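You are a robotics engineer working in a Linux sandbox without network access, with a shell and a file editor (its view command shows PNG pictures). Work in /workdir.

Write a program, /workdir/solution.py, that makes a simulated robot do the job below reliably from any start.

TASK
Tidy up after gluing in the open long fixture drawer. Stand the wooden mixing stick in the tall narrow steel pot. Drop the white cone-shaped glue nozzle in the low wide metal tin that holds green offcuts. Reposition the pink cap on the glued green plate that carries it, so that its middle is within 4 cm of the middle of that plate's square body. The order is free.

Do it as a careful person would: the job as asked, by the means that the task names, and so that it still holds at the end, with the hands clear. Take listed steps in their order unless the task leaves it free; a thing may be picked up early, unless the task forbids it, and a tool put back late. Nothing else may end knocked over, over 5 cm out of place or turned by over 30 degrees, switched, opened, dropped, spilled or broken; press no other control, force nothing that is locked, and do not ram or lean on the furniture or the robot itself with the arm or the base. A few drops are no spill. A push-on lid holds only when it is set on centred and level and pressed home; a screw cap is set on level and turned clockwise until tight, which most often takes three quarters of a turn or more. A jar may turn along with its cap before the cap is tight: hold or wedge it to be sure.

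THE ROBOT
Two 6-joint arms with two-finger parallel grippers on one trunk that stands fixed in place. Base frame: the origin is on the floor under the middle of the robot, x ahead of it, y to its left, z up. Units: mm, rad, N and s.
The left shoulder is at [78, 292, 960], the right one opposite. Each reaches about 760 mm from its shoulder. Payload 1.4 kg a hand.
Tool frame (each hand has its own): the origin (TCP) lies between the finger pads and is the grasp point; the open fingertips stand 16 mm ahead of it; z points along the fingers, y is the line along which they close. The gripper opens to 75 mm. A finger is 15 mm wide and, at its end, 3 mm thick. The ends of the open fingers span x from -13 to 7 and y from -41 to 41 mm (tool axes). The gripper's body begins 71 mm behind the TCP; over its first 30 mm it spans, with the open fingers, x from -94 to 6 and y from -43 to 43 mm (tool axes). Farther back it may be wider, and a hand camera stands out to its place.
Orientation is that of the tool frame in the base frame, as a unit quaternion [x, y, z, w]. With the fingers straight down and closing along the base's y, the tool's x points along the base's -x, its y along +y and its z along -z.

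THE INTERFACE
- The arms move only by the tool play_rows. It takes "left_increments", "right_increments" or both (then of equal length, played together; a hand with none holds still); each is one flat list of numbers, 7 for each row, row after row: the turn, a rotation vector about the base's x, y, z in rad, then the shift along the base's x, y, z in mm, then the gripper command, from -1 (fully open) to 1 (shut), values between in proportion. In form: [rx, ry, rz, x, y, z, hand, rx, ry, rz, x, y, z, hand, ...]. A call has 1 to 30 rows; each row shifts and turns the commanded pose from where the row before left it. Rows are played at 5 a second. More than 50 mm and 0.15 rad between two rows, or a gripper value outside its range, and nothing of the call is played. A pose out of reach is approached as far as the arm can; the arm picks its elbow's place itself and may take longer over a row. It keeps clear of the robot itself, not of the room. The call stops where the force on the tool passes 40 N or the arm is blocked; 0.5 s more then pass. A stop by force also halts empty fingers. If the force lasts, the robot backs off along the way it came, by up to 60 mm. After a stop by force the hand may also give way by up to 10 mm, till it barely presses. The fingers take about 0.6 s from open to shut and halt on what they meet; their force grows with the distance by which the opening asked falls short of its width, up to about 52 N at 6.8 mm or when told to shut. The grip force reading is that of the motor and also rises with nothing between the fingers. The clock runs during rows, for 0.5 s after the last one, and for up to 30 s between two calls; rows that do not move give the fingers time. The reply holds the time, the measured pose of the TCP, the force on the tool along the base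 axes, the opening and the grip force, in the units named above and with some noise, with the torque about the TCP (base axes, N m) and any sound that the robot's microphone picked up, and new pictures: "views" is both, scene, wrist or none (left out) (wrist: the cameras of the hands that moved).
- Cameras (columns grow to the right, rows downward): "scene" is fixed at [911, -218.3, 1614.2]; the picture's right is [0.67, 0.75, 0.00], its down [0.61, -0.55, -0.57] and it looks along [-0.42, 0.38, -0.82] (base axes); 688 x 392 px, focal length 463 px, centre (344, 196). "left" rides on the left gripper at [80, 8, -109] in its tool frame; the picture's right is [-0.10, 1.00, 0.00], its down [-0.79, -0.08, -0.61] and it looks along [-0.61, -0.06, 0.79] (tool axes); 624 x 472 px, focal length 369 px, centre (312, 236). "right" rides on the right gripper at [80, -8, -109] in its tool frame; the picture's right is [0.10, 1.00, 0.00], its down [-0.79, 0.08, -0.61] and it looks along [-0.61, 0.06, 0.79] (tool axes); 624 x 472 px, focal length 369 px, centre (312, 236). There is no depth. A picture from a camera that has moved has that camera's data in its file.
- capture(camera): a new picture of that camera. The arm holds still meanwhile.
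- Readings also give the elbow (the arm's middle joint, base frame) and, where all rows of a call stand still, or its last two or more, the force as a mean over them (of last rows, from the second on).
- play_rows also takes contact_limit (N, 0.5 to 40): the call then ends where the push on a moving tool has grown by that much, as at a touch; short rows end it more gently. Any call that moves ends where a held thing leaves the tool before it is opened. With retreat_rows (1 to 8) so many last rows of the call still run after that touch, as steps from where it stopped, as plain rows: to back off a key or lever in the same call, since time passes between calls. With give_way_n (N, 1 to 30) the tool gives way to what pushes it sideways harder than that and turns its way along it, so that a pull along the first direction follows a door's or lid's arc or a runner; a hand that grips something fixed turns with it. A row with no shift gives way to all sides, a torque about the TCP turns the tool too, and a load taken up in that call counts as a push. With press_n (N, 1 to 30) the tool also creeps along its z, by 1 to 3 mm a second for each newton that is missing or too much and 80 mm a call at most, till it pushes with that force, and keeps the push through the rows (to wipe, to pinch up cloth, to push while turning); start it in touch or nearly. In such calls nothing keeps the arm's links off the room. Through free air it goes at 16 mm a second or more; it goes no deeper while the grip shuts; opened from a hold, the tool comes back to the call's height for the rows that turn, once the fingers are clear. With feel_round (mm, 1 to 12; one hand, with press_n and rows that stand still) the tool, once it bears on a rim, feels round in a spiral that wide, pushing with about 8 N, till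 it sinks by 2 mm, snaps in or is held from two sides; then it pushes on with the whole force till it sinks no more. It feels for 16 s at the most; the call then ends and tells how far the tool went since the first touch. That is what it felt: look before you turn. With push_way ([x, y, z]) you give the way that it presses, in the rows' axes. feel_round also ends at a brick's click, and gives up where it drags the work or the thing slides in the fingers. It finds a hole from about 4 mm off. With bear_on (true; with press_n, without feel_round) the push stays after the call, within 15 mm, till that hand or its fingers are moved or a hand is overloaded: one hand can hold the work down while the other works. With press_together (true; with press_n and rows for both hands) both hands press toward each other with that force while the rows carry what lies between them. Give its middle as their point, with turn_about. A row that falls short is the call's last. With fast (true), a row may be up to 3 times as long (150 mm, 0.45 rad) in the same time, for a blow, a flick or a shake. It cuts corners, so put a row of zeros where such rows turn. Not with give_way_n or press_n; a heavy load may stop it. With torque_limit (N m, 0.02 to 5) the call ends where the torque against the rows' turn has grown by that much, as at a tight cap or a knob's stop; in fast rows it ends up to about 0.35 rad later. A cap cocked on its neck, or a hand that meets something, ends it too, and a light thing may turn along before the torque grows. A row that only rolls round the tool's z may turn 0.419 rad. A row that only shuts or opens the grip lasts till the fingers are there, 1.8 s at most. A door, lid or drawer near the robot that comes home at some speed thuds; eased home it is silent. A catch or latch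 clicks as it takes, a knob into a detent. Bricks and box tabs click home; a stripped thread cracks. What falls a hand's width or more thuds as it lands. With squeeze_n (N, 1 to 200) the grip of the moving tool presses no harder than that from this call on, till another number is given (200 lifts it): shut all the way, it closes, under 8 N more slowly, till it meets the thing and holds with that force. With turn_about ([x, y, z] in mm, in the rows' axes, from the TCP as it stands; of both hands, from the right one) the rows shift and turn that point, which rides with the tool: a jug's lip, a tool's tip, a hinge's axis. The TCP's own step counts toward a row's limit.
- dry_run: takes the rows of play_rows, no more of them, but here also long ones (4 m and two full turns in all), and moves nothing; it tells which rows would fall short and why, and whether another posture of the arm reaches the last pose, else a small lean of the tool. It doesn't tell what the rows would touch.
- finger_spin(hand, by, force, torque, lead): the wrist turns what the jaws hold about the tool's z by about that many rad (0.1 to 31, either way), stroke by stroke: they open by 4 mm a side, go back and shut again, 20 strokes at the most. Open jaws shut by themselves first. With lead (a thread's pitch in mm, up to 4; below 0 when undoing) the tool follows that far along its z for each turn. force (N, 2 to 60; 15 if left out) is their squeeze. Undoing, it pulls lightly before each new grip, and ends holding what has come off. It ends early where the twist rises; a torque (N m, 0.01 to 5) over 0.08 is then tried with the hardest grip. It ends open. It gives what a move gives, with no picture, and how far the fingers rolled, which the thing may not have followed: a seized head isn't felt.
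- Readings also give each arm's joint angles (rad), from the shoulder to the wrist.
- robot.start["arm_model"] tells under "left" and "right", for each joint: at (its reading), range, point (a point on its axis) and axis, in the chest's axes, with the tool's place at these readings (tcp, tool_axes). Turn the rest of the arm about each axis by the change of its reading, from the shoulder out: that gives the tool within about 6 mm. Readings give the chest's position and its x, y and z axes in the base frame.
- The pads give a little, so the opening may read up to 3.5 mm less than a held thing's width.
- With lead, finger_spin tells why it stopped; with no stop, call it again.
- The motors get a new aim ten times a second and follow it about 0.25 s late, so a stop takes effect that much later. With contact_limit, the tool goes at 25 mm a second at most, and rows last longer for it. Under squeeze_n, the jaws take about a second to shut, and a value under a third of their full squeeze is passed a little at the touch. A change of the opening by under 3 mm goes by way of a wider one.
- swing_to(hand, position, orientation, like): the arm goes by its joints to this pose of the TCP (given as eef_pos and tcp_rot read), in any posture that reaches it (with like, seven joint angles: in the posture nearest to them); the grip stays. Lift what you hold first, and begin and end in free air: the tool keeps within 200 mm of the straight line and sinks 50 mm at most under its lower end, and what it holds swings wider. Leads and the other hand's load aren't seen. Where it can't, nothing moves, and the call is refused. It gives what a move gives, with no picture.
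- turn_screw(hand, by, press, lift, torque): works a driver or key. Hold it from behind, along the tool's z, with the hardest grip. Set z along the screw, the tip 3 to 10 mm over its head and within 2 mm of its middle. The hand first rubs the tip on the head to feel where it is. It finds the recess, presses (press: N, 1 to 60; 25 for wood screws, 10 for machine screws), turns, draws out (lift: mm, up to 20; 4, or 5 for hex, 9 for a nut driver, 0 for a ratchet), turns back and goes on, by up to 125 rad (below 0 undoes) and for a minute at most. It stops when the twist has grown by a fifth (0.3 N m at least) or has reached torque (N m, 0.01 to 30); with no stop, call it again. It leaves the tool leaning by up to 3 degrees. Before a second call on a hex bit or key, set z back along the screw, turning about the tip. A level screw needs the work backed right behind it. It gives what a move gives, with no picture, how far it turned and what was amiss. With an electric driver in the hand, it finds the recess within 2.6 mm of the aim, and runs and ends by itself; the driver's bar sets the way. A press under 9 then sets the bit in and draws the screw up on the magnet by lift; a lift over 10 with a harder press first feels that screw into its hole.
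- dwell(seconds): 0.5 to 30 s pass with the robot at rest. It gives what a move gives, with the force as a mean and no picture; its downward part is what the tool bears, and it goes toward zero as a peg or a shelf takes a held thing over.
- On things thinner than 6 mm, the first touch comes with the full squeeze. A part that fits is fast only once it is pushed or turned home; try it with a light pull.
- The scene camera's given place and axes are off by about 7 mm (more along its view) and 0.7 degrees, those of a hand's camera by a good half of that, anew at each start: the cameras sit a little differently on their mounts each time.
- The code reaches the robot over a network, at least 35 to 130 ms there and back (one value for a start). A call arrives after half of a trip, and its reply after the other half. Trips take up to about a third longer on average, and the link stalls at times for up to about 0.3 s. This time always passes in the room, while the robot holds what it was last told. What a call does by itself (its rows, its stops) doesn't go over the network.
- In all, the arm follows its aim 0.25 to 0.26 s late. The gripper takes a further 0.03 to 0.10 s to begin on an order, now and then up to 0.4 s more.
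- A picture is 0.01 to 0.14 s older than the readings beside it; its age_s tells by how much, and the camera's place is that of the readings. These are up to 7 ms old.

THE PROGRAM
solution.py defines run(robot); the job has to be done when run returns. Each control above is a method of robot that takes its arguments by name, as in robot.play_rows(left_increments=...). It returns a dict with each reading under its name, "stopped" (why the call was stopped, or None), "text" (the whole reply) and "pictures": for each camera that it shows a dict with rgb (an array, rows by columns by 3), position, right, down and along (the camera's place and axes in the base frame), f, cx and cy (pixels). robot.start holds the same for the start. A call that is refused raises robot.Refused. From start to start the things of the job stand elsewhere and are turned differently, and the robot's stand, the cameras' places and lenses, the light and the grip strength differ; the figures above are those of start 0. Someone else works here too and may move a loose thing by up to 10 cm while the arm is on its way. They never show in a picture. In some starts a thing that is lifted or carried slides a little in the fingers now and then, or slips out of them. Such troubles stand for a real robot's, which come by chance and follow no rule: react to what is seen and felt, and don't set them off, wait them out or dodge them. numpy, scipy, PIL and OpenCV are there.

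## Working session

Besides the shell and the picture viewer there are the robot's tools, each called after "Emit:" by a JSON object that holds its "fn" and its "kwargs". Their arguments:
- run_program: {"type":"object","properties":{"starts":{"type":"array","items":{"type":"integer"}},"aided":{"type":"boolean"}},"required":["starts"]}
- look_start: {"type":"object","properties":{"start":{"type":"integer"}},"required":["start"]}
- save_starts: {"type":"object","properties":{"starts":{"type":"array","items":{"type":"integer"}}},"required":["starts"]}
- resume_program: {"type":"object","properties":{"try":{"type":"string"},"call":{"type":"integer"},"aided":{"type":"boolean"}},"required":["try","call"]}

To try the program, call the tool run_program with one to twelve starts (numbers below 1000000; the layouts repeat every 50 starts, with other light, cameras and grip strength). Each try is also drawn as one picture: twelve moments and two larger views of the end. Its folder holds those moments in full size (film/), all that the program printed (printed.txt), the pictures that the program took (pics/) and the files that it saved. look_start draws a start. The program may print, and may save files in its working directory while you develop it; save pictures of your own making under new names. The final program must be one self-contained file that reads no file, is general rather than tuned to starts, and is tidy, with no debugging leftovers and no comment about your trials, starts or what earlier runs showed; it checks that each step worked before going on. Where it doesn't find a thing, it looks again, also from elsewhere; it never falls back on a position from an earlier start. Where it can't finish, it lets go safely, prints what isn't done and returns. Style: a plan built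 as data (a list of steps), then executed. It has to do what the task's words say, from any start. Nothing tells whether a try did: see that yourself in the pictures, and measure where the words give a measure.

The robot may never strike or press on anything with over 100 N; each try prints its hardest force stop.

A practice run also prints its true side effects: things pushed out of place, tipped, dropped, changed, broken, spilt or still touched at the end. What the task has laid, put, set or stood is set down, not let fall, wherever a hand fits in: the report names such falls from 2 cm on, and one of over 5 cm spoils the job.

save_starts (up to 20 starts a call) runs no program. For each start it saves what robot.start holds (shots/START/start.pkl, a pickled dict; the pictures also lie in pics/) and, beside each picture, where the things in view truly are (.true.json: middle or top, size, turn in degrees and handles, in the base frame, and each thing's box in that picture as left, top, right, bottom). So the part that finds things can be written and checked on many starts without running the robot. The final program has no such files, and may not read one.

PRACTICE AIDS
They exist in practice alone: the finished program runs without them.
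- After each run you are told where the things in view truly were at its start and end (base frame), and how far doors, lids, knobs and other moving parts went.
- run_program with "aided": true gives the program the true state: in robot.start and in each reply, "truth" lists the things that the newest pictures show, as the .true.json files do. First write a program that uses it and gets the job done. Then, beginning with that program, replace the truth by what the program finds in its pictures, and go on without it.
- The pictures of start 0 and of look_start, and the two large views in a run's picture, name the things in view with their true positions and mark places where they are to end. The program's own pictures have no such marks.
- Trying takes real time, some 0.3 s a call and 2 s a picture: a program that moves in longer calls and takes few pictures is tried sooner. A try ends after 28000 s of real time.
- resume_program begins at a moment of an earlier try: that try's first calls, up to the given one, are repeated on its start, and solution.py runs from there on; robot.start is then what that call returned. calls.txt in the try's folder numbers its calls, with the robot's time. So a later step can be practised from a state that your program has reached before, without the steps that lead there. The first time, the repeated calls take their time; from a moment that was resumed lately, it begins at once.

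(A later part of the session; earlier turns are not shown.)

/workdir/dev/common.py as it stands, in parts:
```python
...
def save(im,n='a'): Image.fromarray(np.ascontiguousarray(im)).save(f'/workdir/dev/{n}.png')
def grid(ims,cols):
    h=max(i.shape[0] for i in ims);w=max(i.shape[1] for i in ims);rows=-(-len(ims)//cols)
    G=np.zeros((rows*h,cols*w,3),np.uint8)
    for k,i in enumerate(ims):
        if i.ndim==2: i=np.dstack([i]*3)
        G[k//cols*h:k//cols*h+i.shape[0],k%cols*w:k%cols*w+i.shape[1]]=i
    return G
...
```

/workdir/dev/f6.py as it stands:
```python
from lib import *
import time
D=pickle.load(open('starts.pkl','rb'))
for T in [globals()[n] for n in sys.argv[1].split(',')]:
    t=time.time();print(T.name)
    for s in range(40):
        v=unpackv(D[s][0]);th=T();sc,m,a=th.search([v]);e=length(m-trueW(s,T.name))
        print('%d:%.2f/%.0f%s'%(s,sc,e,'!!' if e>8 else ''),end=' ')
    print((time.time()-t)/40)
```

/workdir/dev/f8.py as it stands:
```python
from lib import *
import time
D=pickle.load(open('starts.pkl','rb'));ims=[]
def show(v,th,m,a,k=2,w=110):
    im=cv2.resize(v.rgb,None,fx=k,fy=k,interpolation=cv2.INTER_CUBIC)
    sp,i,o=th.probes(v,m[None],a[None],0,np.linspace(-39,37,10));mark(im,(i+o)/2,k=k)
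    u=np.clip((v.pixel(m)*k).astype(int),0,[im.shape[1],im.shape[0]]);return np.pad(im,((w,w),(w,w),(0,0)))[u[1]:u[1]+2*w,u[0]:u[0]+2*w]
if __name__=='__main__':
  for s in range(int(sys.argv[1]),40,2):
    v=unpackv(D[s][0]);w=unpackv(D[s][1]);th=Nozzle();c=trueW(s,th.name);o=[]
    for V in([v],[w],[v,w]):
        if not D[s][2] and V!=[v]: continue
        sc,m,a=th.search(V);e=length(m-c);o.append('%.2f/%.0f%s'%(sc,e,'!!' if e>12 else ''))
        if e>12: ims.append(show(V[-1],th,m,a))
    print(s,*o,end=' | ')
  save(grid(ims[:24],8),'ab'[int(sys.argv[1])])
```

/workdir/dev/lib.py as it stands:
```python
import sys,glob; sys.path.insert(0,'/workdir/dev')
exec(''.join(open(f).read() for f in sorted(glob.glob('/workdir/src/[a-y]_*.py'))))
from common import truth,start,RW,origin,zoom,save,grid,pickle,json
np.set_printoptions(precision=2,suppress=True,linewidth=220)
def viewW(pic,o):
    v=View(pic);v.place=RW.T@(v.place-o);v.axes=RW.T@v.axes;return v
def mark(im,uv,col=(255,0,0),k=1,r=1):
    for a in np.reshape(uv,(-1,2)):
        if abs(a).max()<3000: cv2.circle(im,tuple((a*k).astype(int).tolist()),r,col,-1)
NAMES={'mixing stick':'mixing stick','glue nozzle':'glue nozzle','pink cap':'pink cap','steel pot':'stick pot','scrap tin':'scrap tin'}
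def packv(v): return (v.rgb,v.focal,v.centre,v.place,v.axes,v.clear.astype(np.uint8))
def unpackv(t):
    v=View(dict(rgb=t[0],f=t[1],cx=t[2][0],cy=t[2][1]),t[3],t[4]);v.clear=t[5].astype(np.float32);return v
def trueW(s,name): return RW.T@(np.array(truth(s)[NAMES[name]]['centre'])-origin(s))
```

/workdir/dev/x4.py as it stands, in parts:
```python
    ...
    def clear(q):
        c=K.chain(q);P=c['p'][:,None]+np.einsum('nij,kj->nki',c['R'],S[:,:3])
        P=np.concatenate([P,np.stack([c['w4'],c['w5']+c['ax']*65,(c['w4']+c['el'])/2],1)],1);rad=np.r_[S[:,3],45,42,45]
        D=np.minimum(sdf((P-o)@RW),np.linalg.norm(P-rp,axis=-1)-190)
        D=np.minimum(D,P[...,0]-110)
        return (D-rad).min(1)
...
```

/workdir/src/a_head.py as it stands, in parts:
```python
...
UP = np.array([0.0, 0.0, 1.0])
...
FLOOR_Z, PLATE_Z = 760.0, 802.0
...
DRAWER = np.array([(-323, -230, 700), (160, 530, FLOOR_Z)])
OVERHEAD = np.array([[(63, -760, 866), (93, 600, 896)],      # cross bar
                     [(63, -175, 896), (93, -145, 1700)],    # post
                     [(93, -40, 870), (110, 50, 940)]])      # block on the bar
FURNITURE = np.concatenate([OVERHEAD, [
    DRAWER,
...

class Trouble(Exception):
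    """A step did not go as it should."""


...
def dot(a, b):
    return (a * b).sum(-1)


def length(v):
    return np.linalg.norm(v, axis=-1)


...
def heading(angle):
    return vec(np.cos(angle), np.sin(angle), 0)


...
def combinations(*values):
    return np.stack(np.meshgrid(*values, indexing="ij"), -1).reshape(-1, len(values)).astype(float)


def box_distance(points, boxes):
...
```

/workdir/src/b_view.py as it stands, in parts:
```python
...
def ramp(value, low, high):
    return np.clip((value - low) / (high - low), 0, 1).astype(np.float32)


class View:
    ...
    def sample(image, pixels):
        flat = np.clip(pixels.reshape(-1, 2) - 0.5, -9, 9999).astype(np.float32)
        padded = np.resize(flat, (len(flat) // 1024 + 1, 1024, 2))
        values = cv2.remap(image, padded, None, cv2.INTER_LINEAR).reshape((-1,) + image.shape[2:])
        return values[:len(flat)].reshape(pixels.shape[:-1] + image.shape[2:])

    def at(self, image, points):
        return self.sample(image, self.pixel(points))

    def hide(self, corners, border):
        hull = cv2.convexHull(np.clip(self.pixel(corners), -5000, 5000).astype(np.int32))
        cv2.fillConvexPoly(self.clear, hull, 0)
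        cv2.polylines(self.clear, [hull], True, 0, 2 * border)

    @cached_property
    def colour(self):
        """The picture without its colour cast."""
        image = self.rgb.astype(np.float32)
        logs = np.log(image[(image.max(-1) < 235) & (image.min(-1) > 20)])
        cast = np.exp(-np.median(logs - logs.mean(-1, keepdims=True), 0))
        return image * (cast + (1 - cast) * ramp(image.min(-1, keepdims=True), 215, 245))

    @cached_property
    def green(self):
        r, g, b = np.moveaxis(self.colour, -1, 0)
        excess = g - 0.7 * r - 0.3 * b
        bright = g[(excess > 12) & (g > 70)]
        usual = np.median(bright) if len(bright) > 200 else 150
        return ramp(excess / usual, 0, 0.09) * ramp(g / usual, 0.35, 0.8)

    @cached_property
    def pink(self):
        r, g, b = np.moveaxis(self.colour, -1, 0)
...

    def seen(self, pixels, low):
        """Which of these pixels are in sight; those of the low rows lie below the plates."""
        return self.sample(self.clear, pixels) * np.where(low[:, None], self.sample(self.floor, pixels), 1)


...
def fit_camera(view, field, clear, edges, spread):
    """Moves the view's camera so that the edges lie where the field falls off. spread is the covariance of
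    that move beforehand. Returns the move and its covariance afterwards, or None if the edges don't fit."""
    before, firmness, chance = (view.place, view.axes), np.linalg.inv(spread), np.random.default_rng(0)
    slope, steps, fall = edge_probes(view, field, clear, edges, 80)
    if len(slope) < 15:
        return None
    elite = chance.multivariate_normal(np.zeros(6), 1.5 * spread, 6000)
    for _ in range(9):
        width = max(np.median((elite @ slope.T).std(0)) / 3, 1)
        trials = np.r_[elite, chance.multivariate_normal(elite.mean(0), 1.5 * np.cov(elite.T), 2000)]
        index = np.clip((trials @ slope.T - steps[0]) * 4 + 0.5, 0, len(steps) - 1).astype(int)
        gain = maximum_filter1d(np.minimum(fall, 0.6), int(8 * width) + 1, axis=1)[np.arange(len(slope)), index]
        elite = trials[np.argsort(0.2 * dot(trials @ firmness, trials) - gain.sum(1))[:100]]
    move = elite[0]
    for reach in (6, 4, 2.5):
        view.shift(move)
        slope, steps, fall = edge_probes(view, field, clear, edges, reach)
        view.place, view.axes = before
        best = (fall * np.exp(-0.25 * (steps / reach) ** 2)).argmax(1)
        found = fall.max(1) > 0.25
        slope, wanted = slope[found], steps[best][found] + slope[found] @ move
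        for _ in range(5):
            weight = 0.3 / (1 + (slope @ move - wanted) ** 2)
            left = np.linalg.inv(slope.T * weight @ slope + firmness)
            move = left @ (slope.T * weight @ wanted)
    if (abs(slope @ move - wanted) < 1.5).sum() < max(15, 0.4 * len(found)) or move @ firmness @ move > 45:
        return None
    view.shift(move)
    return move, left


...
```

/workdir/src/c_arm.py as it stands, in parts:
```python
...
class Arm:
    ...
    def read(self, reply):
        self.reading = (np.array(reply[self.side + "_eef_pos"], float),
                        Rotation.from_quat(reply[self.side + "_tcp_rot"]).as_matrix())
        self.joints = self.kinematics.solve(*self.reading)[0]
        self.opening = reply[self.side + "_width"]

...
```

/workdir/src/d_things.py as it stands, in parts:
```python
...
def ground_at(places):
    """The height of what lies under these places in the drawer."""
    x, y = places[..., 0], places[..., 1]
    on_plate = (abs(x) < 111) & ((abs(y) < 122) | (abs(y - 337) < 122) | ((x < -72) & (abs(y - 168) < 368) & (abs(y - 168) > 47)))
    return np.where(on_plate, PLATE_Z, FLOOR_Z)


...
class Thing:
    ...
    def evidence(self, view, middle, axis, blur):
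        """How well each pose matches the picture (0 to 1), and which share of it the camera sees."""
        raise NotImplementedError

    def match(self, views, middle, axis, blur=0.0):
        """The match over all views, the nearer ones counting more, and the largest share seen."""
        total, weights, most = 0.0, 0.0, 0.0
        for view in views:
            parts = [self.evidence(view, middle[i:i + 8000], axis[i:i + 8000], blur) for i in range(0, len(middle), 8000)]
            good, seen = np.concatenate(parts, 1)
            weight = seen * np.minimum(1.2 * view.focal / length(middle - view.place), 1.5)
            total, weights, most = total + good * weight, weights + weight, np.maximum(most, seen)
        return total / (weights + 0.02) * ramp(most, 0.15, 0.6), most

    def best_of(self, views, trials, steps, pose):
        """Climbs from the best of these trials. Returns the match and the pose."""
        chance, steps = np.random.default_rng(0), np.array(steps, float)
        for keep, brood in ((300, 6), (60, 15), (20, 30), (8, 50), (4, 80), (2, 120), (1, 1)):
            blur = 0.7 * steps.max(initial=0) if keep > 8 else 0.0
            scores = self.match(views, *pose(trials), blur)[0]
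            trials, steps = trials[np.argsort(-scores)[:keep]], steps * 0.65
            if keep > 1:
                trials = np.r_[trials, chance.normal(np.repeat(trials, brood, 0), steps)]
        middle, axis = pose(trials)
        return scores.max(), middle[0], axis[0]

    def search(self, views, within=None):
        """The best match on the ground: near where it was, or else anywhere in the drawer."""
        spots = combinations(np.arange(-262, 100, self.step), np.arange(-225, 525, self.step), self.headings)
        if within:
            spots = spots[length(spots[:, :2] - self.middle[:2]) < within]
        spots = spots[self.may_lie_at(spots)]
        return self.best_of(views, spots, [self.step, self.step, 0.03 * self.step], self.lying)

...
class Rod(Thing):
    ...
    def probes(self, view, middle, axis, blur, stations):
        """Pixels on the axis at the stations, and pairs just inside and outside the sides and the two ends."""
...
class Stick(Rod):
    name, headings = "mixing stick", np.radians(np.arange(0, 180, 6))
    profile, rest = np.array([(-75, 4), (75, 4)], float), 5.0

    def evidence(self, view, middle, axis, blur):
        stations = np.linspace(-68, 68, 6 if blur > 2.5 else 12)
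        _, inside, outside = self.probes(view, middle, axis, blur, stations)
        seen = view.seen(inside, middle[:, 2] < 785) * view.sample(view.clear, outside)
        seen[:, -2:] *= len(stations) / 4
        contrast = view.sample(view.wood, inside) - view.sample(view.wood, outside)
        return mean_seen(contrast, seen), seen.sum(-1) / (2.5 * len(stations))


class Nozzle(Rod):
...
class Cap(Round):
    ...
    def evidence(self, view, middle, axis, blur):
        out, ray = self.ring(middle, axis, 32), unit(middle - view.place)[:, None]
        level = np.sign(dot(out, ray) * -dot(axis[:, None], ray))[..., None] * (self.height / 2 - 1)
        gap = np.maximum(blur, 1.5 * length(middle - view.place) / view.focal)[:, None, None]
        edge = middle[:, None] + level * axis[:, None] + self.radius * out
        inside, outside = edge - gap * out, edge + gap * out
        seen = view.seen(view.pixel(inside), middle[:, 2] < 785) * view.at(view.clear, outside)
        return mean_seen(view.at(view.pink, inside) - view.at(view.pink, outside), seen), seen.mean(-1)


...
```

View /workdir/dev/b.png

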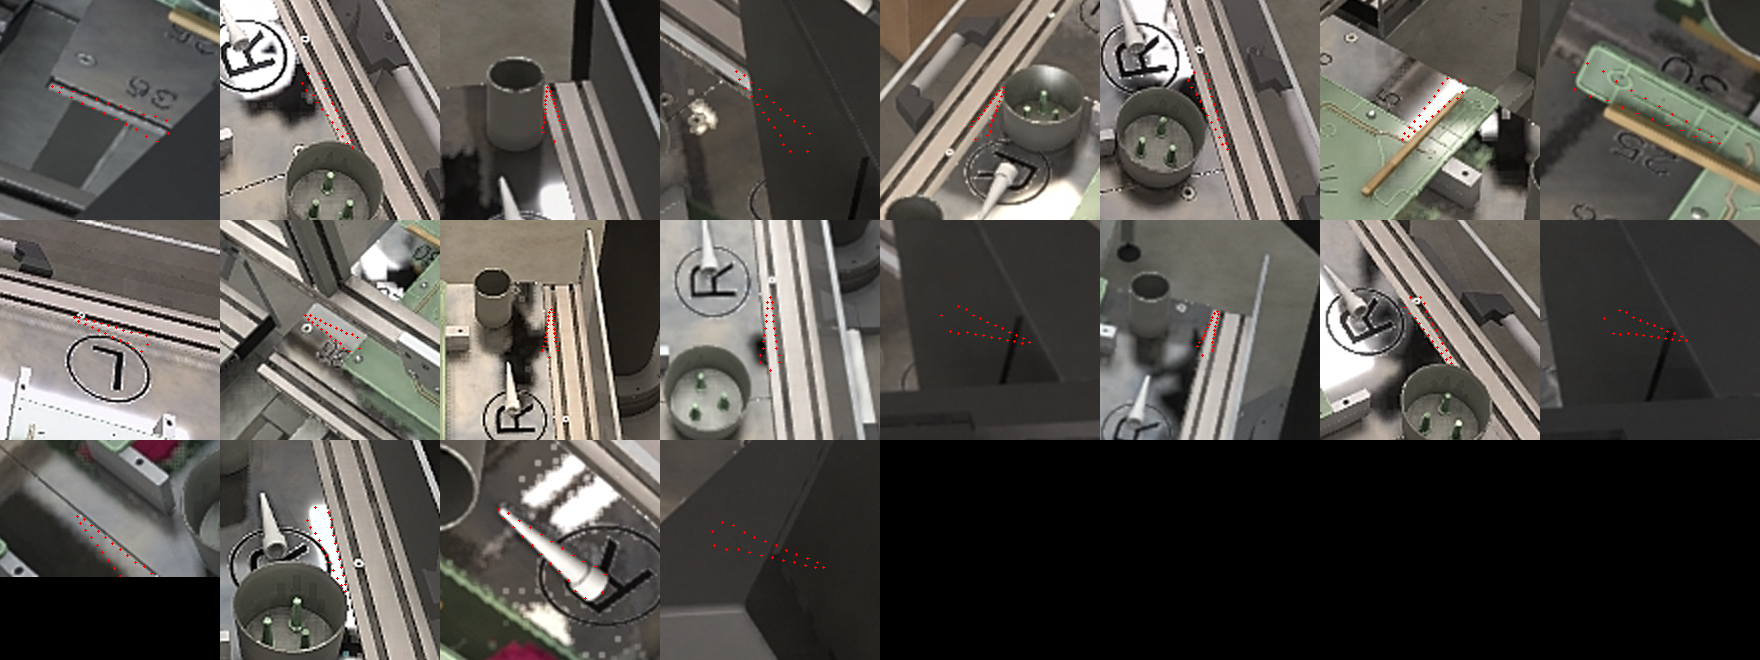

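```bash
cd /workdir; python - <<'E'
s=open('/workdir/src/a_head.py').read()
i=s.index("FURNITURE =");j=s.index("class Trouble")
s=s[:i]+'''BLOCKS = np.array([[(-146, y, 760), (-100, y + 24, 798)] for y in (-111, 100, 213, 424)], float)
FURNITURE = np.concatenate([OVERHEAD, BLOCKS, [
    DRAWER,
    [(-329, -238, 700), (-323, 537, 866)],                   # clear front panel
    [(-111, -122, 790), (111, 122, PLATE_Z)],                # the plates and their tabs
    [(-111, -200, 797), (-72, -122, PLATE_Z)],
    [(-111, 215, 790), (111, 537, PLATE_Z)]]])
RAIL_X = -261.0


'''+s[j:]
open('/workdir/src/a_head.py','w').write(s)
s=open('/workdir/src/b_view.py').read()
i=s.index("    @cached_property\n    def floor");j=s.index("    def seen")
s=s[:i]+'''    @cached_property
    def floor(self):
        """Where the drawer's floor shows, behind its front rail and beside the plates and their blocks."""
        rays = (combinations(*map(np.arange, self.clear.shape))[:, ::-1] + 0.5 - self.centre) / self.focal
        rays = np.c_[rays, np.ones(len(rays))] @ self.axes.T
        high, low = (self.place + rays * (z - self.place[2]) / np.minimum(rays[:, 2:], -1e-3) for z in (PLATE_Z, FLOOR_Z))
        shows = (ground_at(high) == FLOOR_Z) & (low[:, 0] > RAIL_X) & (box_distance(low, DRAWER[None]) < 1)
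        shows &= box_distance(high - 6 * UP, BLOCKS) > 0
        return shows.reshape(self.clear.shape).astype(np.float32)

'''+s[j:]
s=s.replace("""    elite = chance.multivariate_normal(np.zeros(6), 1.5 * spread, 6000)
""","""    elite = chance.multivariate_normal(np.zeros(6), 1.5 * spread, 6000)
    needed = np.interp(np.median((elite @ slope.T).std(0)), [8, 20], [15, 45])
""")
s=s.replace("< max(15, 0.4 * len(found))","< max(needed, 0.45 * len(found))")
open('/workdir/src/b_view.py','w').write(s)
s=open('/workdir/src/d_things.py').read()
s=s.replace("return total / (weights + 0.02) * ramp(most, 0.15, 0.6), most","return total / (weights + 0.15) * ramp(most, 0.1, 0.8), most")
s=s.replace("""            trials, steps = trials[np.argsort(-scores)[:keep]], steps * 0.65
""","""            trials = trials[np.argsort(-scores)[:5000]]
            if keep > 20:
                trials = trials[np.sort(np.unique(np.round(trials / steps / 3), axis=0, return_index=True)[1])]
            trials, steps = trials[:keep], steps * 0.65
""")
s=s.replace("np.arange(-262, 100, self.step)","np.arange(RAIL_X + 4, 100, self.step)")
s=s.replace("""        level = np.sign(dot(out, ray) * -dot(axis[:, None], ray))[..., None] * (self.height / 2 - 1)
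""","""        side = np.sign(dot(out, ray) * -dot(axis[:, None], ray))[..., None]
""").replace("""        edge = middle[:, None] + level * axis[:, None] + self.radius * out
""","""        edge = middle[:, None] + (SIDE * side - LEV) * axis[:, None] + (RAD - TAP * side) * out
""")
open('/workdir/src/d_things.py','w').write(s)
E
cd dev; cat > f9.py <<'E'
import lib
from lib import *
from scipy.optimize import minimize
VV=[]
for run,s in [('008_start20',20),('008_start0',0),('008_start3',3),('008_start2',2),('007_start1',1)]:
    VV+=[(unpackv(t),s) for t in pickle.load(open(f'views_{run}.pkl','rb'))[3:]]
th=Cap()
def f(x,b=1.):
    lib.SIDE,lib.LEV,lib.RAD,lib.TAP=x[:4];m=np.array([[x[4],x[5],815]])
    return -np.mean([th.evidence(v,m,UP[None],b)[0][0] for v,s in VV])
o=minimize(f,[12,2,35,1,-60,70],method='Nelder-Mead',options=dict(initial_simplex=np.r_[[[12,2,35,1,-60,70]],np.array([12,2,35,1,-60,70])+np.eye(6)*1.5],maxfev=300));print(o.x,o.fun)
th=Stick()
def f(x):
    th.profile=np.array([(-x[5],x[4]),(x[5],x[4])]);m=np.array([x[:3]])
    return -np.mean([th.evidence(v,m,heading(np.pi/2+x[3]/100)[None],0)[0][0] for v,s in VV])
x0=np.array([-77,-105,807,0,4,75]);o=minimize(f,x0,method='Nelder-Mead',options=dict(initial_simplex=np.r_[[x0],x0+np.eye(6)],maxfev=300));print(o.x,o.fun)
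E
export OMP_NUM_THREADS=1 OPENBLAS_NUM_THREADS=1; python f9.py > o1.txt & python f6.py Nozzle > o2.txt; wait; cat o1.txt o2.txt
```

```text
[ 11.25   2.57  34.07   1.72 -59.55  70.22] -0.7487953305244446
[ -76.45 -105.06  806.35    0.24    4.86   74.37] -0.7523387670516968
glue nozzle
0:0.73/3 1:0.80/3 2:0.67/1 3:0.56/279!! 4:0.62/179!! 5:0.74/7 6:0.54/132!! 7:0.63/5 8:0.71/84!! 9:0.70/2 10:0.75/2 11:0.76/2 12:0.68/294!! 13:0.59/66!! 14:0.64/3 15:0.66/184!! 16:0.74/5 17:0.74/3 18:0.56/6 19:0.57/2 20:0.54/4 21:0.55/324!! 22:0.70/4 23:0.70/5 24:0.80/3 25:0.69/5 26:0.56/532!! 27:0.67/5 28:0.73/2 29:0.65/94!! 30:0.71/4 31:0.64/78!! 32:0.64/3 33:0.72/2 34:0.76/3 35:0.77/62!! 36:0.75/2 37:0.70/7 38:0.71/2 39:0.71/4 2.0760466933250425
```

```bash
cd /workdir; sed -i 's/(SIDE \* side - LEV) \* axis\[:, None\] + (RAD - TAP \* side) \* out/(11.2 * side - 2.3) * axis[:, None] + (34.1 - 1.7 * side) * out/; s/np.array(\[(-75, 4), (75, 4)\], float), 5.0/np.array([(-75, 4.5), (75, 4.5)]), 5.0/' src/d_things.py; cd dev; cat > f10.py <<'E'
from lib import *
from f8 import show
D=pickle.load(open('starts.pkl','rb'));ims=[]
for run,s in [[('008_start20',20),('008_start0',0)],[('008_start3',3),('008_start2',2),('007_start1',1)]][int(sys.argv[1])]:
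    V=[unpackv(t) for t in pickle.load(open(f'views_{run}.pkl','rb'))[2:]];th=Nozzle();c=trueW(s,th.name);sv=unpackv(D[s][0]);print('\n',s)
    for i,v in enumerate(V):
        seen=th.evidence(v,c[None],np.array([[0,-.993,-.12]]),0)[1][0]
        if seen<.5 and i%3: continue
        sc,m,a=th.search([v,sv]);e=length(m-c);t=th.best_of([v,sv],np.array([[c[0],c[1],-np.pi/2]]),[2,2,.04],th.lying)[0]
        print('[%.1f] %.2f/%.0f%s(%.2f)'%(seen,sc,e,'!!' if e>8 else '',t),end=' ')
        if e>8: ims+=[show(v,th,m,a,1),show(sv,th,m,a)]
if ims: save(grid(ims[:24],8),'ab'[int(sys.argv[1])])
E
export OMP_NUM_THREADS=1 OPENBLAS_NUM_THREADS=1; time (python f10.py 0 > o1.txt & python f10.py 1 > o2.txt; wait); cat o1.txt o2.txt
```

```text
 20
[1.0] 0.58/3(0.60) [0.0] 0.54/4(0.54) [1.0] 0.58/3(0.58) [1.0] 0.74/2(0.74) [1.0] 0.43/194!!(0.31) [0.5] 0.45/285!!(0.29) [1.0] 0.75/2(0.75) [0.0] 0.54/4(0.54) [0.7] 0.54/2(0.57) [0.6] 0.59/4(0.60) [0.2] 0.48/3(0.48) 
 0
[0.3] 0.70/3(0.70) [0.5] 0.85/3(0.85) [1.0] 0.87/3(0.88) [0.9] 0.56/16!!(0.34) [0.9] 0.50/154!!(0.50) [1.0] 0.81/2(0.81) [1.0] 0.50/154!!(0.52) [1.0] 0.77/3(0.77) [1.0] 0.78/3(0.79) [1.0] 0.64/1(0.63) [0.0] 0.73/3(0.73) [1.0] 0.61/1(0.61) [0.2] 0.52/3(0.52) [1.0] 0.63/1(0.63) 
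 3
[0.8] 0.58/6(0.52) [0.8] 0.54/5(0.55) [1.0] 0.46/156!!(0.42) [1.0] 0.56/1(0.56) [1.0] 0.67/1(0.67) [1.0] 0.63/568!!(0.57) [0.8] 0.52/226!!(0.38) [1.0] 0.52/226!!(0.21) [1.0] 0.72/2(0.72) [0.6] 0.66/2(0.67) [1.0] 0.68/1(0.68) [1.0] 0.62/5(0.60) [1.0] 0.60/2(0.60) [1.0] 0.47/104!!(0.44) [1.0] 0.64/5(0.64) 
 2
[1.0] 0.75/0(0.75) [0.0] 0.67/1(0.67) [0.6] 0.58/2(0.58) [1.0] 0.49/190!!(0.40) [1.0] 0.49/190!!(0.27) [1.0] 0.56/283!!(0.43) [0.0] 0.67/1(0.67) [0.8] 0.49/190!!(0.49) [0.5] 0.69/0(0.69) [1.0] 0.55/3(0.56) [0.5] 0.48/350!!(0.51) [1.0] 0.60/1(0.61) [1.0] 0.53/4(0.45) 
 1
[1.0] 0.61/4(0.61) [0.6] 0.85/3(0.86) [1.0] 0.68/1(0.69) [1.0] 0.66/3(0.63) [0.5] 0.89/2(0.89) [0.6] 0.74/2(0.74) [0.9] 0.55/3(0.50) [0.5] 0.87/2(0.87) [0.3] 0.81/3(0.81) [0.5] 0.73/4(0.73) 
real	2m10.914s
user	3m24.248s
sys	0m4.178s
```

```bash
cd /workdir/dev; cat > f11.py <<'E'
from lib import *
from f8 import show
ims=[]
for run,s in [('008_start20',20),('008_start0',0),('008_start3',3),('008_start2',2),('007_start1',1)]:
    V=[unpackv(t) for t in pickle.load(open(f'views_{run}.pkl','rb'))[2:]];th=Nozzle();c=trueW(s,th.name)
    for i,v in enumerate(V):
        if th.evidence(v,c[None],np.array([[0,-.993,-.12]]),0)[1][0]<.7: continue
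        t,m,a=th.best_of([v],np.array([[c[0],c[1],-np.pi/2]]),[1.5,1.5,.03],th.lying)
        sp,_,_=th.probes(v,m[None],a[None],0,np.linspace(-39,37,10))
        im=show(v,th,m,a,1,100).copy();cv2.putText(im,'%.2f w%.2f t%.2f'%(t,v.sample(v.white,sp).mean(),v.sample(v.tint,sp).mean()),(2,14),0,.5,(255,255,0));ims.append((t,im))
ims.sort(key=lambda a:a[0]);save(grid([i[1] for i in ims[:32]],8))
E
export OMP_NUM_THREADS=1 OPENBLAS_NUM_THREADS=1; python f11.py
```

```text
(no output)
```

View /workdir/dev/a.png

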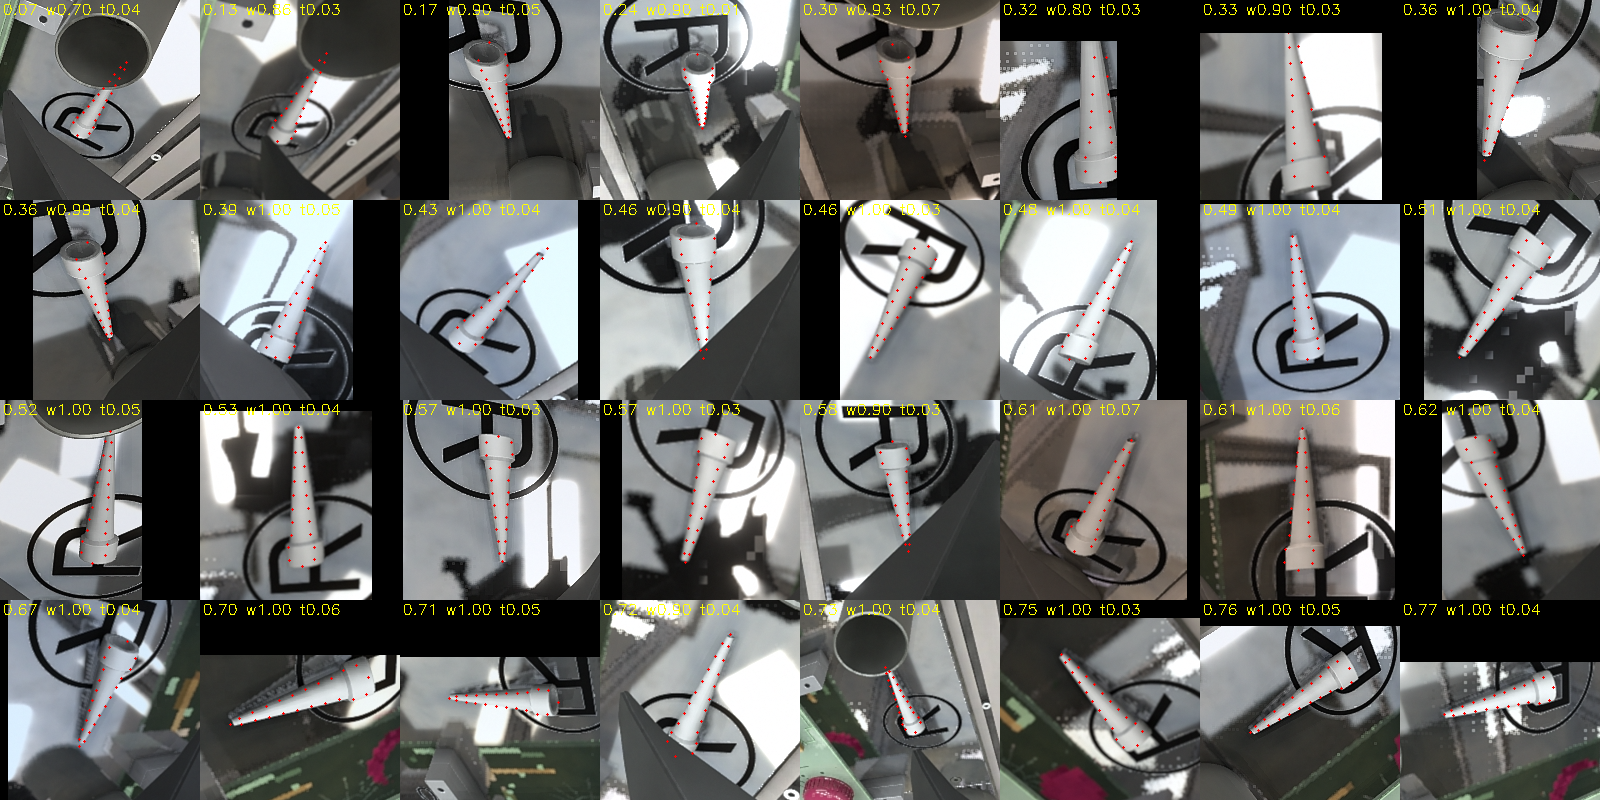

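```bash
cd /workdir; ls; ls dev src runs; wc -l src/*; cat src/a_head.py src/b_view.py
```

```text
dev
pics
runs
shots
solution.py
src
start0
dev:
CC.pkl
a.png
b.png
c1.py
c2.py
c3.py
c4.py
c5.py
c6.py
c_007_start1.png
c_008_start0.png
c_008_start2.png
c_008_start20.png
c_008_start3.png
cal.pkl
common.py
core0.py
f1.py
f10.py
f11.py
f2.py
f3.py
f4.py
f5.py
f6.py
f7.py
f8.py
f9.py
kin.py
lib.py
m0.png
m1.png
o1.txt
o2.txt
plan0.py
reg.py
starts.pkl
t1.py
t2.py
t3.py
t4.py
t5.py
t6.py
t7.py
t8.py
tab.py
views_007_start1.pkl
views_008_start0.pkl
views_008_start2.pkl
views_008_start20.pkl
views_008_start3.pkl
vl.py
x1.py
x2.py
x3.py
x4.py
xarm.py
xlib.py

runs:
003_start0
004_start0
005_start0
006_start0
007_start0
007_start1
007_start2
007_start20
007_start3
007_start6
008_start0
008_start2
008_start20
008_start3

src:
a_head.py
b_view.py
c_arm.py
d_things.py
   92 src/a_head.py
  209 src/b_view.py
  231 src/c_arm.py
  197 src/d_things.py
  729 total
"""Tidies the long fixture drawer: nozzle into the tin, cap to the plate's middle, stick into the pot.

All places are in the drawer's frame: the origin lies on the room's floor under the middle of the square
body of the plate that carries the cap, x points into the machine, y along the drawer, z up (mm, rad).
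"""
from functools import cached_property

import cv2
import numpy as np
from scipy.ndimage import gaussian_filter1d, maximum_filter1d, minimum_filter1d
from scipy.spatial.transform import Rotation

UP = np.array([0.0, 0.0, 1.0])

# The fixture.
FLOOR_Z, PLATE_Z = 760.0, 802.0
PLATES = [np.array([(-111, 122.5), (111.5, 122.5), (111.5, -122.5), (-72, -122.5), (-72, -200), (-111, -200)]),
          np.array([(-111, 215), (-111, 537), (-72, 537), (-72, 460), (111.5, 460), (111.5, 215)])]
NUB = np.array([0.0, 8.0])
DRAWER = np.array([(-323, -230, 700), (160, 530, FLOOR_Z)])
OVERHEAD = np.array([[(63, -760, 866), (93, 600, 896)],      # cross bar
                     [(63, -175, 896), (93, -145, 1700)],    # post
                     [(93, -40, 870), (110, 50, 940)]])      # block on the bar
BLOCKS = np.array([[(-146, y, 760), (-100, y + 24, 798)] for y in (-111, 100, 213, 424)], float)
FURNITURE = np.concatenate([OVERHEAD, BLOCKS, [
    DRAWER,
    [(-329, -238, 700), (-323, 537, 866)],                   # clear front panel
    [(-111, -122, 790), (111, 122, PLATE_Z)],                # the plates and their tabs
    [(-111, -200, 797), (-72, -122, PLATE_Z)],
    [(-111, 215, 790), (111, 537, PLATE_Z)]]])
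RAIL_X = -261.0


class Trouble(Exception):
    """A step did not go as it should."""


# ---------------------------------------------------------------- geometry

def unit(v):
    return v / np.maximum(np.linalg.norm(v, axis=-1, keepdims=True), 1e-9)


def dot(a, b):
    return (a * b).sum(-1)


def length(v):
    return np.linalg.norm(v, axis=-1)


def vec(*parts):
    return np.stack(np.broadcast_arrays(*parts), -1).astype(float)


def heading(angle):
    return vec(np.cos(angle), np.sin(angle), 0)


def turn(rotvec):
    rotvec = np.asarray(rotvec, float)
    return Rotation.from_rotvec(rotvec.reshape(-1, 3)).as_matrix().reshape(rotvec.shape + (3,))


def turn_between(first, second):
    """The rotation vector that takes the first axes to the second."""
    both = second @ np.swapaxes(first, -1, -2)
    return Rotation.from_matrix(both.reshape(-1, 3, 3)).as_rotvec().reshape(both.shape[:-1])


def apply(axes, v):
    return (axes @ np.asarray(v, float)[..., None])[..., 0]


def unapply(axes, v):
    return apply(np.swapaxes(axes, -1, -2), v)


def combinations(*values):
    return np.stack(np.meshgrid(*values, indexing="ij"), -1).reshape(-1, len(values)).astype(float)


def box_distance(points, boxes):
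    nearest = np.full(points.shape[:-1], np.inf, np.float32)
    x, y, z = np.moveaxis(points, -1, 0).astype(np.float32)
    for middle, half in zip(boxes.mean(1).astype(np.float32), (np.diff(boxes, axis=1)[:, 0] / 2).astype(np.float32)):
        a, b, c = abs(x - middle[0]) - half[0], abs(y - middle[1]) - half[1], abs(z - middle[2]) - half[2]
        outside = np.sqrt(np.maximum(a, 0) ** 2 + np.maximum(b, 0) ** 2 + np.maximum(c, 0) ** 2)
        nearest = np.minimum(nearest, outside + np.minimum(np.maximum(a, np.maximum(b, c)), 0))
    return nearest


# ---------------------------------------------------------------- pictures

def ramp(value, low, high):
    return np.clip((value - low) / (high - low), 0, 1).astype(np.float32)


class View:
    """A picture, with its camera's place and axes (right, down, along) and the parts that are hidden."""

    def __init__(self, picture, place=None, axes=None):
        self.rgb = np.asarray(picture["rgb"])
        self.focal, self.centre = picture["f"], np.array([picture["cx"], picture["cy"]], float)
        self.place = np.array(picture["position"], float) if place is None else place
        self.axes = np.array([picture["right"], picture["down"], picture["along"]]).T if axes is None else axes
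        self.clear = np.ones(self.rgb.shape[:2], np.float32)
        self.fitted = False

    def pixel(self, points):
        local = (points - self.place) @ self.axes
        return local[..., :2] / np.maximum(local[..., 2:], 1.0) * self.focal + self.centre

    def shift(self, change):
        """Turns and shifts the camera by a little, in its own axes."""
        self.place, self.axes = self.place + self.axes @ change[3:], self.axes @ turn(change[:3])

    @staticmethod
    def sample(image, pixels):
        flat = np.clip(pixels.reshape(-1, 2) - 0.5, -9, 9999).astype(np.float32)
        padded = np.resize(flat, (len(flat) // 1024 + 1, 1024, 2))
        values = cv2.remap(image, padded, None, cv2.INTER_LINEAR).reshape((-1,) + image.shape[2:])
        return values[:len(flat)].reshape(pixels.shape[:-1] + image.shape[2:])

    def at(self, image, points):
        return self.sample(image, self.pixel(points))

    def hide(self, corners, border):
        hull = cv2.convexHull(np.clip(self.pixel(corners), -5000, 5000).astype(np.int32))
        cv2.fillConvexPoly(self.clear, hull, 0)
        cv2.polylines(self.clear, [hull], True, 0, 2 * border)

    @cached_property
    def colour(self):
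        """The picture without its colour cast."""
        image = self.rgb.astype(np.float32)
        logs = np.log(image[(image.max(-1) < 235) & (image.min(-1) > 20)])
        cast = np.exp(-np.median(logs - logs.mean(-1, keepdims=True), 0))
        return image * (cast + (1 - cast) * ramp(image.min(-1, keepdims=True), 215, 245))

    @cached_property
    def green(self):
        r, g, b = np.moveaxis(self.colour, -1, 0)
        excess = g - 0.7 * r - 0.3 * b
        bright = g[(excess > 12) & (g > 70)]
        usual = np.median(bright) if len(bright) > 200 else 150
        return ramp(excess / usual, 0, 0.09) * ramp(g / usual, 0.35, 0.8)

    @cached_property
    def pink(self):
        r, g, b = np.moveaxis(self.colour, -1, 0)
        return ramp((r - g) / (r + 30), 0.05, 0.3) * ramp((b - g) / (r + 30), -0.02, 0.06)

    @cached_property
    def wood(self):
        r, g, b = np.moveaxis(self.colour, -1, 0)
        return ramp((r - b) / (r + 30), 0.05, 0.3) * ramp((r - g) / (r + 30), -0.04, 0.08) * ramp(g - b, 0, 12)

    @cached_property
    def light(self):
        return np.log(self.colour.mean(-1) + 15)

    @cached_property
    def tint(self):
        return np.ptp(self.colour, axis=-1) / (self.colour.max(-1) + 15)

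    @cached_property
    def white(self):
        return ramp(self.light - np.median(self.light), -0.1, 0.4) * (1 - ramp(self.tint, 0.08, 0.16))

    @cached_property
    def near_green(self):
        r, g, b = np.moveaxis(cv2.blur(self.colour, (2, 2)), -1, 0)
        return cv2.dilate(ramp((g - np.maximum(r, b)) / (g + 20), 0.04, 0.09), np.ones((5, 5), np.uint8))

    @cached_property
    def floor(self):
        """Where the drawer's floor shows, behind its front rail and beside the plates and their blocks."""
        rays = (combinations(*map(np.arange, self.clear.shape))[:, ::-1] + 0.5 - self.centre) / self.focal
        rays = np.c_[rays, np.ones(len(rays))] @ self.axes.T
        high, low = (self.place + rays * (z - self.place[2]) / np.minimum(rays[:, 2:], -1e-3) for z in (PLATE_Z, FLOOR_Z))
        shows = (ground_at(high) == FLOOR_Z) & (low[:, 0] > RAIL_X) & (box_distance(low, DRAWER[None]) < 1)
        shows &= box_distance(high - 6 * UP, BLOCKS) > 0
        return shows.reshape(self.clear.shape).astype(np.float32)

    def seen(self, pixels, low):
        """Which of these pixels are in sight; those of the low rows lie below the plates."""
        return self.sample(self.clear, pixels) * np.where(low[:, None], self.sample(self.floor, pixels), 1)


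def plate_edges(view):
    """Points along the plates' outlines as this camera sees them, with the way along and the way out."""
    points, along = [], []
    for plate in PLATES:
        for a, b in zip(plate, np.roll(plate, -1, 0)):
            steps = np.arange(7, length(b - a) - 6, 7)[:, None]
            points += [(*p, PLATE_Z) for p in a + unit(b - a) * steps]
            along += [(*unit(b - a), 0)] * len(steps)
    points, along = np.array(points), np.array(along)
    out = np.cross(UP, along)
    points[dot(view.place - points, out) > 0, 2] -= 2
    return points, along, out


def edge_probes(view, field, clear, edges, reach):
    """For each edge point in sight: how its pixel moves outward with the camera, and how steeply the field
    falls at the returned steps along its normal."""
    points, along, out = edges
    seen = view.at(clear, points) > 0.99
    points, along, out = points[seen], along[seen], out[seen]
    pixels, local = view.pixel(points), (points - view.place) @ view.axes
    normal = unit(view.pixel(points + along) - pixels)[:, ::-1] * [1, -1]
    normal *= np.sign(dot(view.pixel(points + out) - pixels, normal))[:, None]
    pull = np.c_[normal, -dot(normal, local[:, :2] / local[:, 2:])] * view.focal / local[:, 2:]
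    steps = np.arange(-reach - 3, reach + 3.01, 0.25)
    probes = pixels[:, None] + normal[:, None] * steps[:, None]
    fall = -10 * gaussian_filter1d(view.sample(field, probes), 4, axis=1, order=1)
    fall *= (minimum_filter1d(view.sample(clear, probes), 17, axis=1) > 0.99) & (abs(steps) <= reach)
    return np.c_[np.cross(pull, local), -pull], steps, np.clip(fall, 0, 1.2)


def fit_camera(view, field, clear, edges, spread):
    """Moves the view's camera so that the edges lie where the field falls off. spread is the covariance of
    that move beforehand. Returns the move and its covariance afterwards, or None if the edges don't fit."""
    before, firmness, chance = (view.place, view.axes), np.linalg.inv(spread), np.random.default_rng(0)
    slope, steps, fall = edge_probes(view, field, clear, edges, 80)
    if len(slope) < 15:
        return None
    elite = chance.multivariate_normal(np.zeros(6), 1.5 * spread, 6000)
    needed = np.interp(np.median((elite @ slope.T).std(0)), [8, 20], [15, 45])
    for _ in range(9):
        width = max(np.median((elite @ slope.T).std(0)) / 3, 1)
        trials = np.r_[elite, chance.multivariate_normal(elite.mean(0), 1.5 * np.cov(elite.T), 2000)]
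        index = np.clip((trials @ slope.T - steps[0]) * 4 + 0.5, 0, len(steps) - 1).astype(int)
        gain = maximum_filter1d(np.minimum(fall, 0.6), int(8 * width) + 1, axis=1)[np.arange(len(slope)), index]
        elite = trials[np.argsort(0.2 * dot(trials @ firmness, trials) - gain.sum(1))[:100]]
    move = elite[0]
    for reach in (6, 4, 2.5):
        view.shift(move)
        slope, steps, fall = edge_probes(view, field, clear, edges, reach)
        view.place, view.axes = before
        best = (fall * np.exp(-0.25 * (steps / reach) ** 2)).argmax(1)
        found = fall.max(1) > 0.25
        slope, wanted = slope[found], steps[best][found] + slope[found] @ move
        for _ in range(5):
            weight = 0.3 / (1 + (slope @ move - wanted) ** 2)
            left = np.linalg.inv(slope.T * weight @ slope + firmness)
            move = left @ (slope.T * weight @ wanted)
    if (abs(slope @ move - wanted) < 1.5).sum() < max(needed, 0.45 * len(found)) or move @ firmness @ move > 45:
        return None
    view.shift(move)
    return move, left


def find_drawer(picture):
    """The drawer's origin and axes in the base frame, from its plates and the cap; None if they aren't seen."""
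    view, cell, low, size, half = View(picture), 6.0, np.array([-400.0, -1300.0]), 440, 110
    ground = low + cell * combinations(np.arange(size), np.arange(size))
    points = np.c_[ground, np.full(len(ground), PLATE_Z)]
    field = view.at(np.maximum(view.green, view.pink) - 0.3, points).reshape(size, size)
    pink = view.at(view.pink, points).reshape(size, size)
    best, origin, axes = 0.15, None, None
    for yaw in np.radians(np.arange(-120, 120, 3)):
        shape = np.zeros((2 * half + 1, 2 * half + 1), np.float32)
        for plate in PLATES:
            corners = plate @ turn(UP * yaw)[:2, :2].T / cell + half
            cv2.fillPoly(shape, [np.round(corners[:, ::-1] * 16).astype(np.int32)], 1, shift=4)
        pattern = (3 * shape - 2 * cv2.dilate(shape, np.ones((9, 9), np.uint8))) / shape.sum()
        scores = cv2.matchTemplate(field, pattern, cv2.TM_CCORR)
        scores *= ramp(cv2.matchTemplate(pink, shape, cv2.TM_CCORR) * cell ** 2, 500, 1800)
        at = np.r_[low + cell * (np.array(np.unravel_index(scores.argmax(), scores.shape)) + half), 0]
        if scores.max() > best and at @ heading(yaw) > 0:
            best, origin, axes = scores.max(), at, turn(UP * yaw)
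    if origin is None:
        return None
    given = View(picture)
    view.place, view.axes = (view.place - origin) @ axes, axes.T @ view.axes
    hide_overhead(view)
    if not fit_camera(view, view.green, view.clear, plate_edges(view), fixed_camera_spread(view, 0.03, 6)):
        return None
    axes = turn(UP * turn_between(view.axes, given.axes)[2])
    ray = given.axes @ view.axes.T @ (UP * PLATE_Z - view.place)
    return given.place + ray * (PLATE_Z - given.place[2]) / ray[2] - UP * PLATE_Z, axes


def fixed_camera_spread(view, yaw, shift):
    """The covariance of a fixed camera's pose, when the drawer's is known to this yaw and shift."""
    ways = np.array([np.r_[UP, np.cross(UP, view.place)] * yaw, [0, 0, 0, shift, 0, 0], [0, 0, 0, 0, shift, 0]])
    ways = (ways.reshape(3, 2, 3) @ view.axes).reshape(3, 6)
    return ways.T @ ways + np.diag([0.01, 0.01, 0.01, 4, 4, 8]) ** 2


def hide_overhead(view):
    for box in OVERHEAD:
        corners = combinations(*box.T)
        slices = np.concatenate([np.linspace(a, b, 12) for a in corners for b in corners])
        ahead = slices[(slices - view.place) @ view.axes[:, 2] > 60]
        if len(ahead):
            view.hide(ahead, 3)
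```

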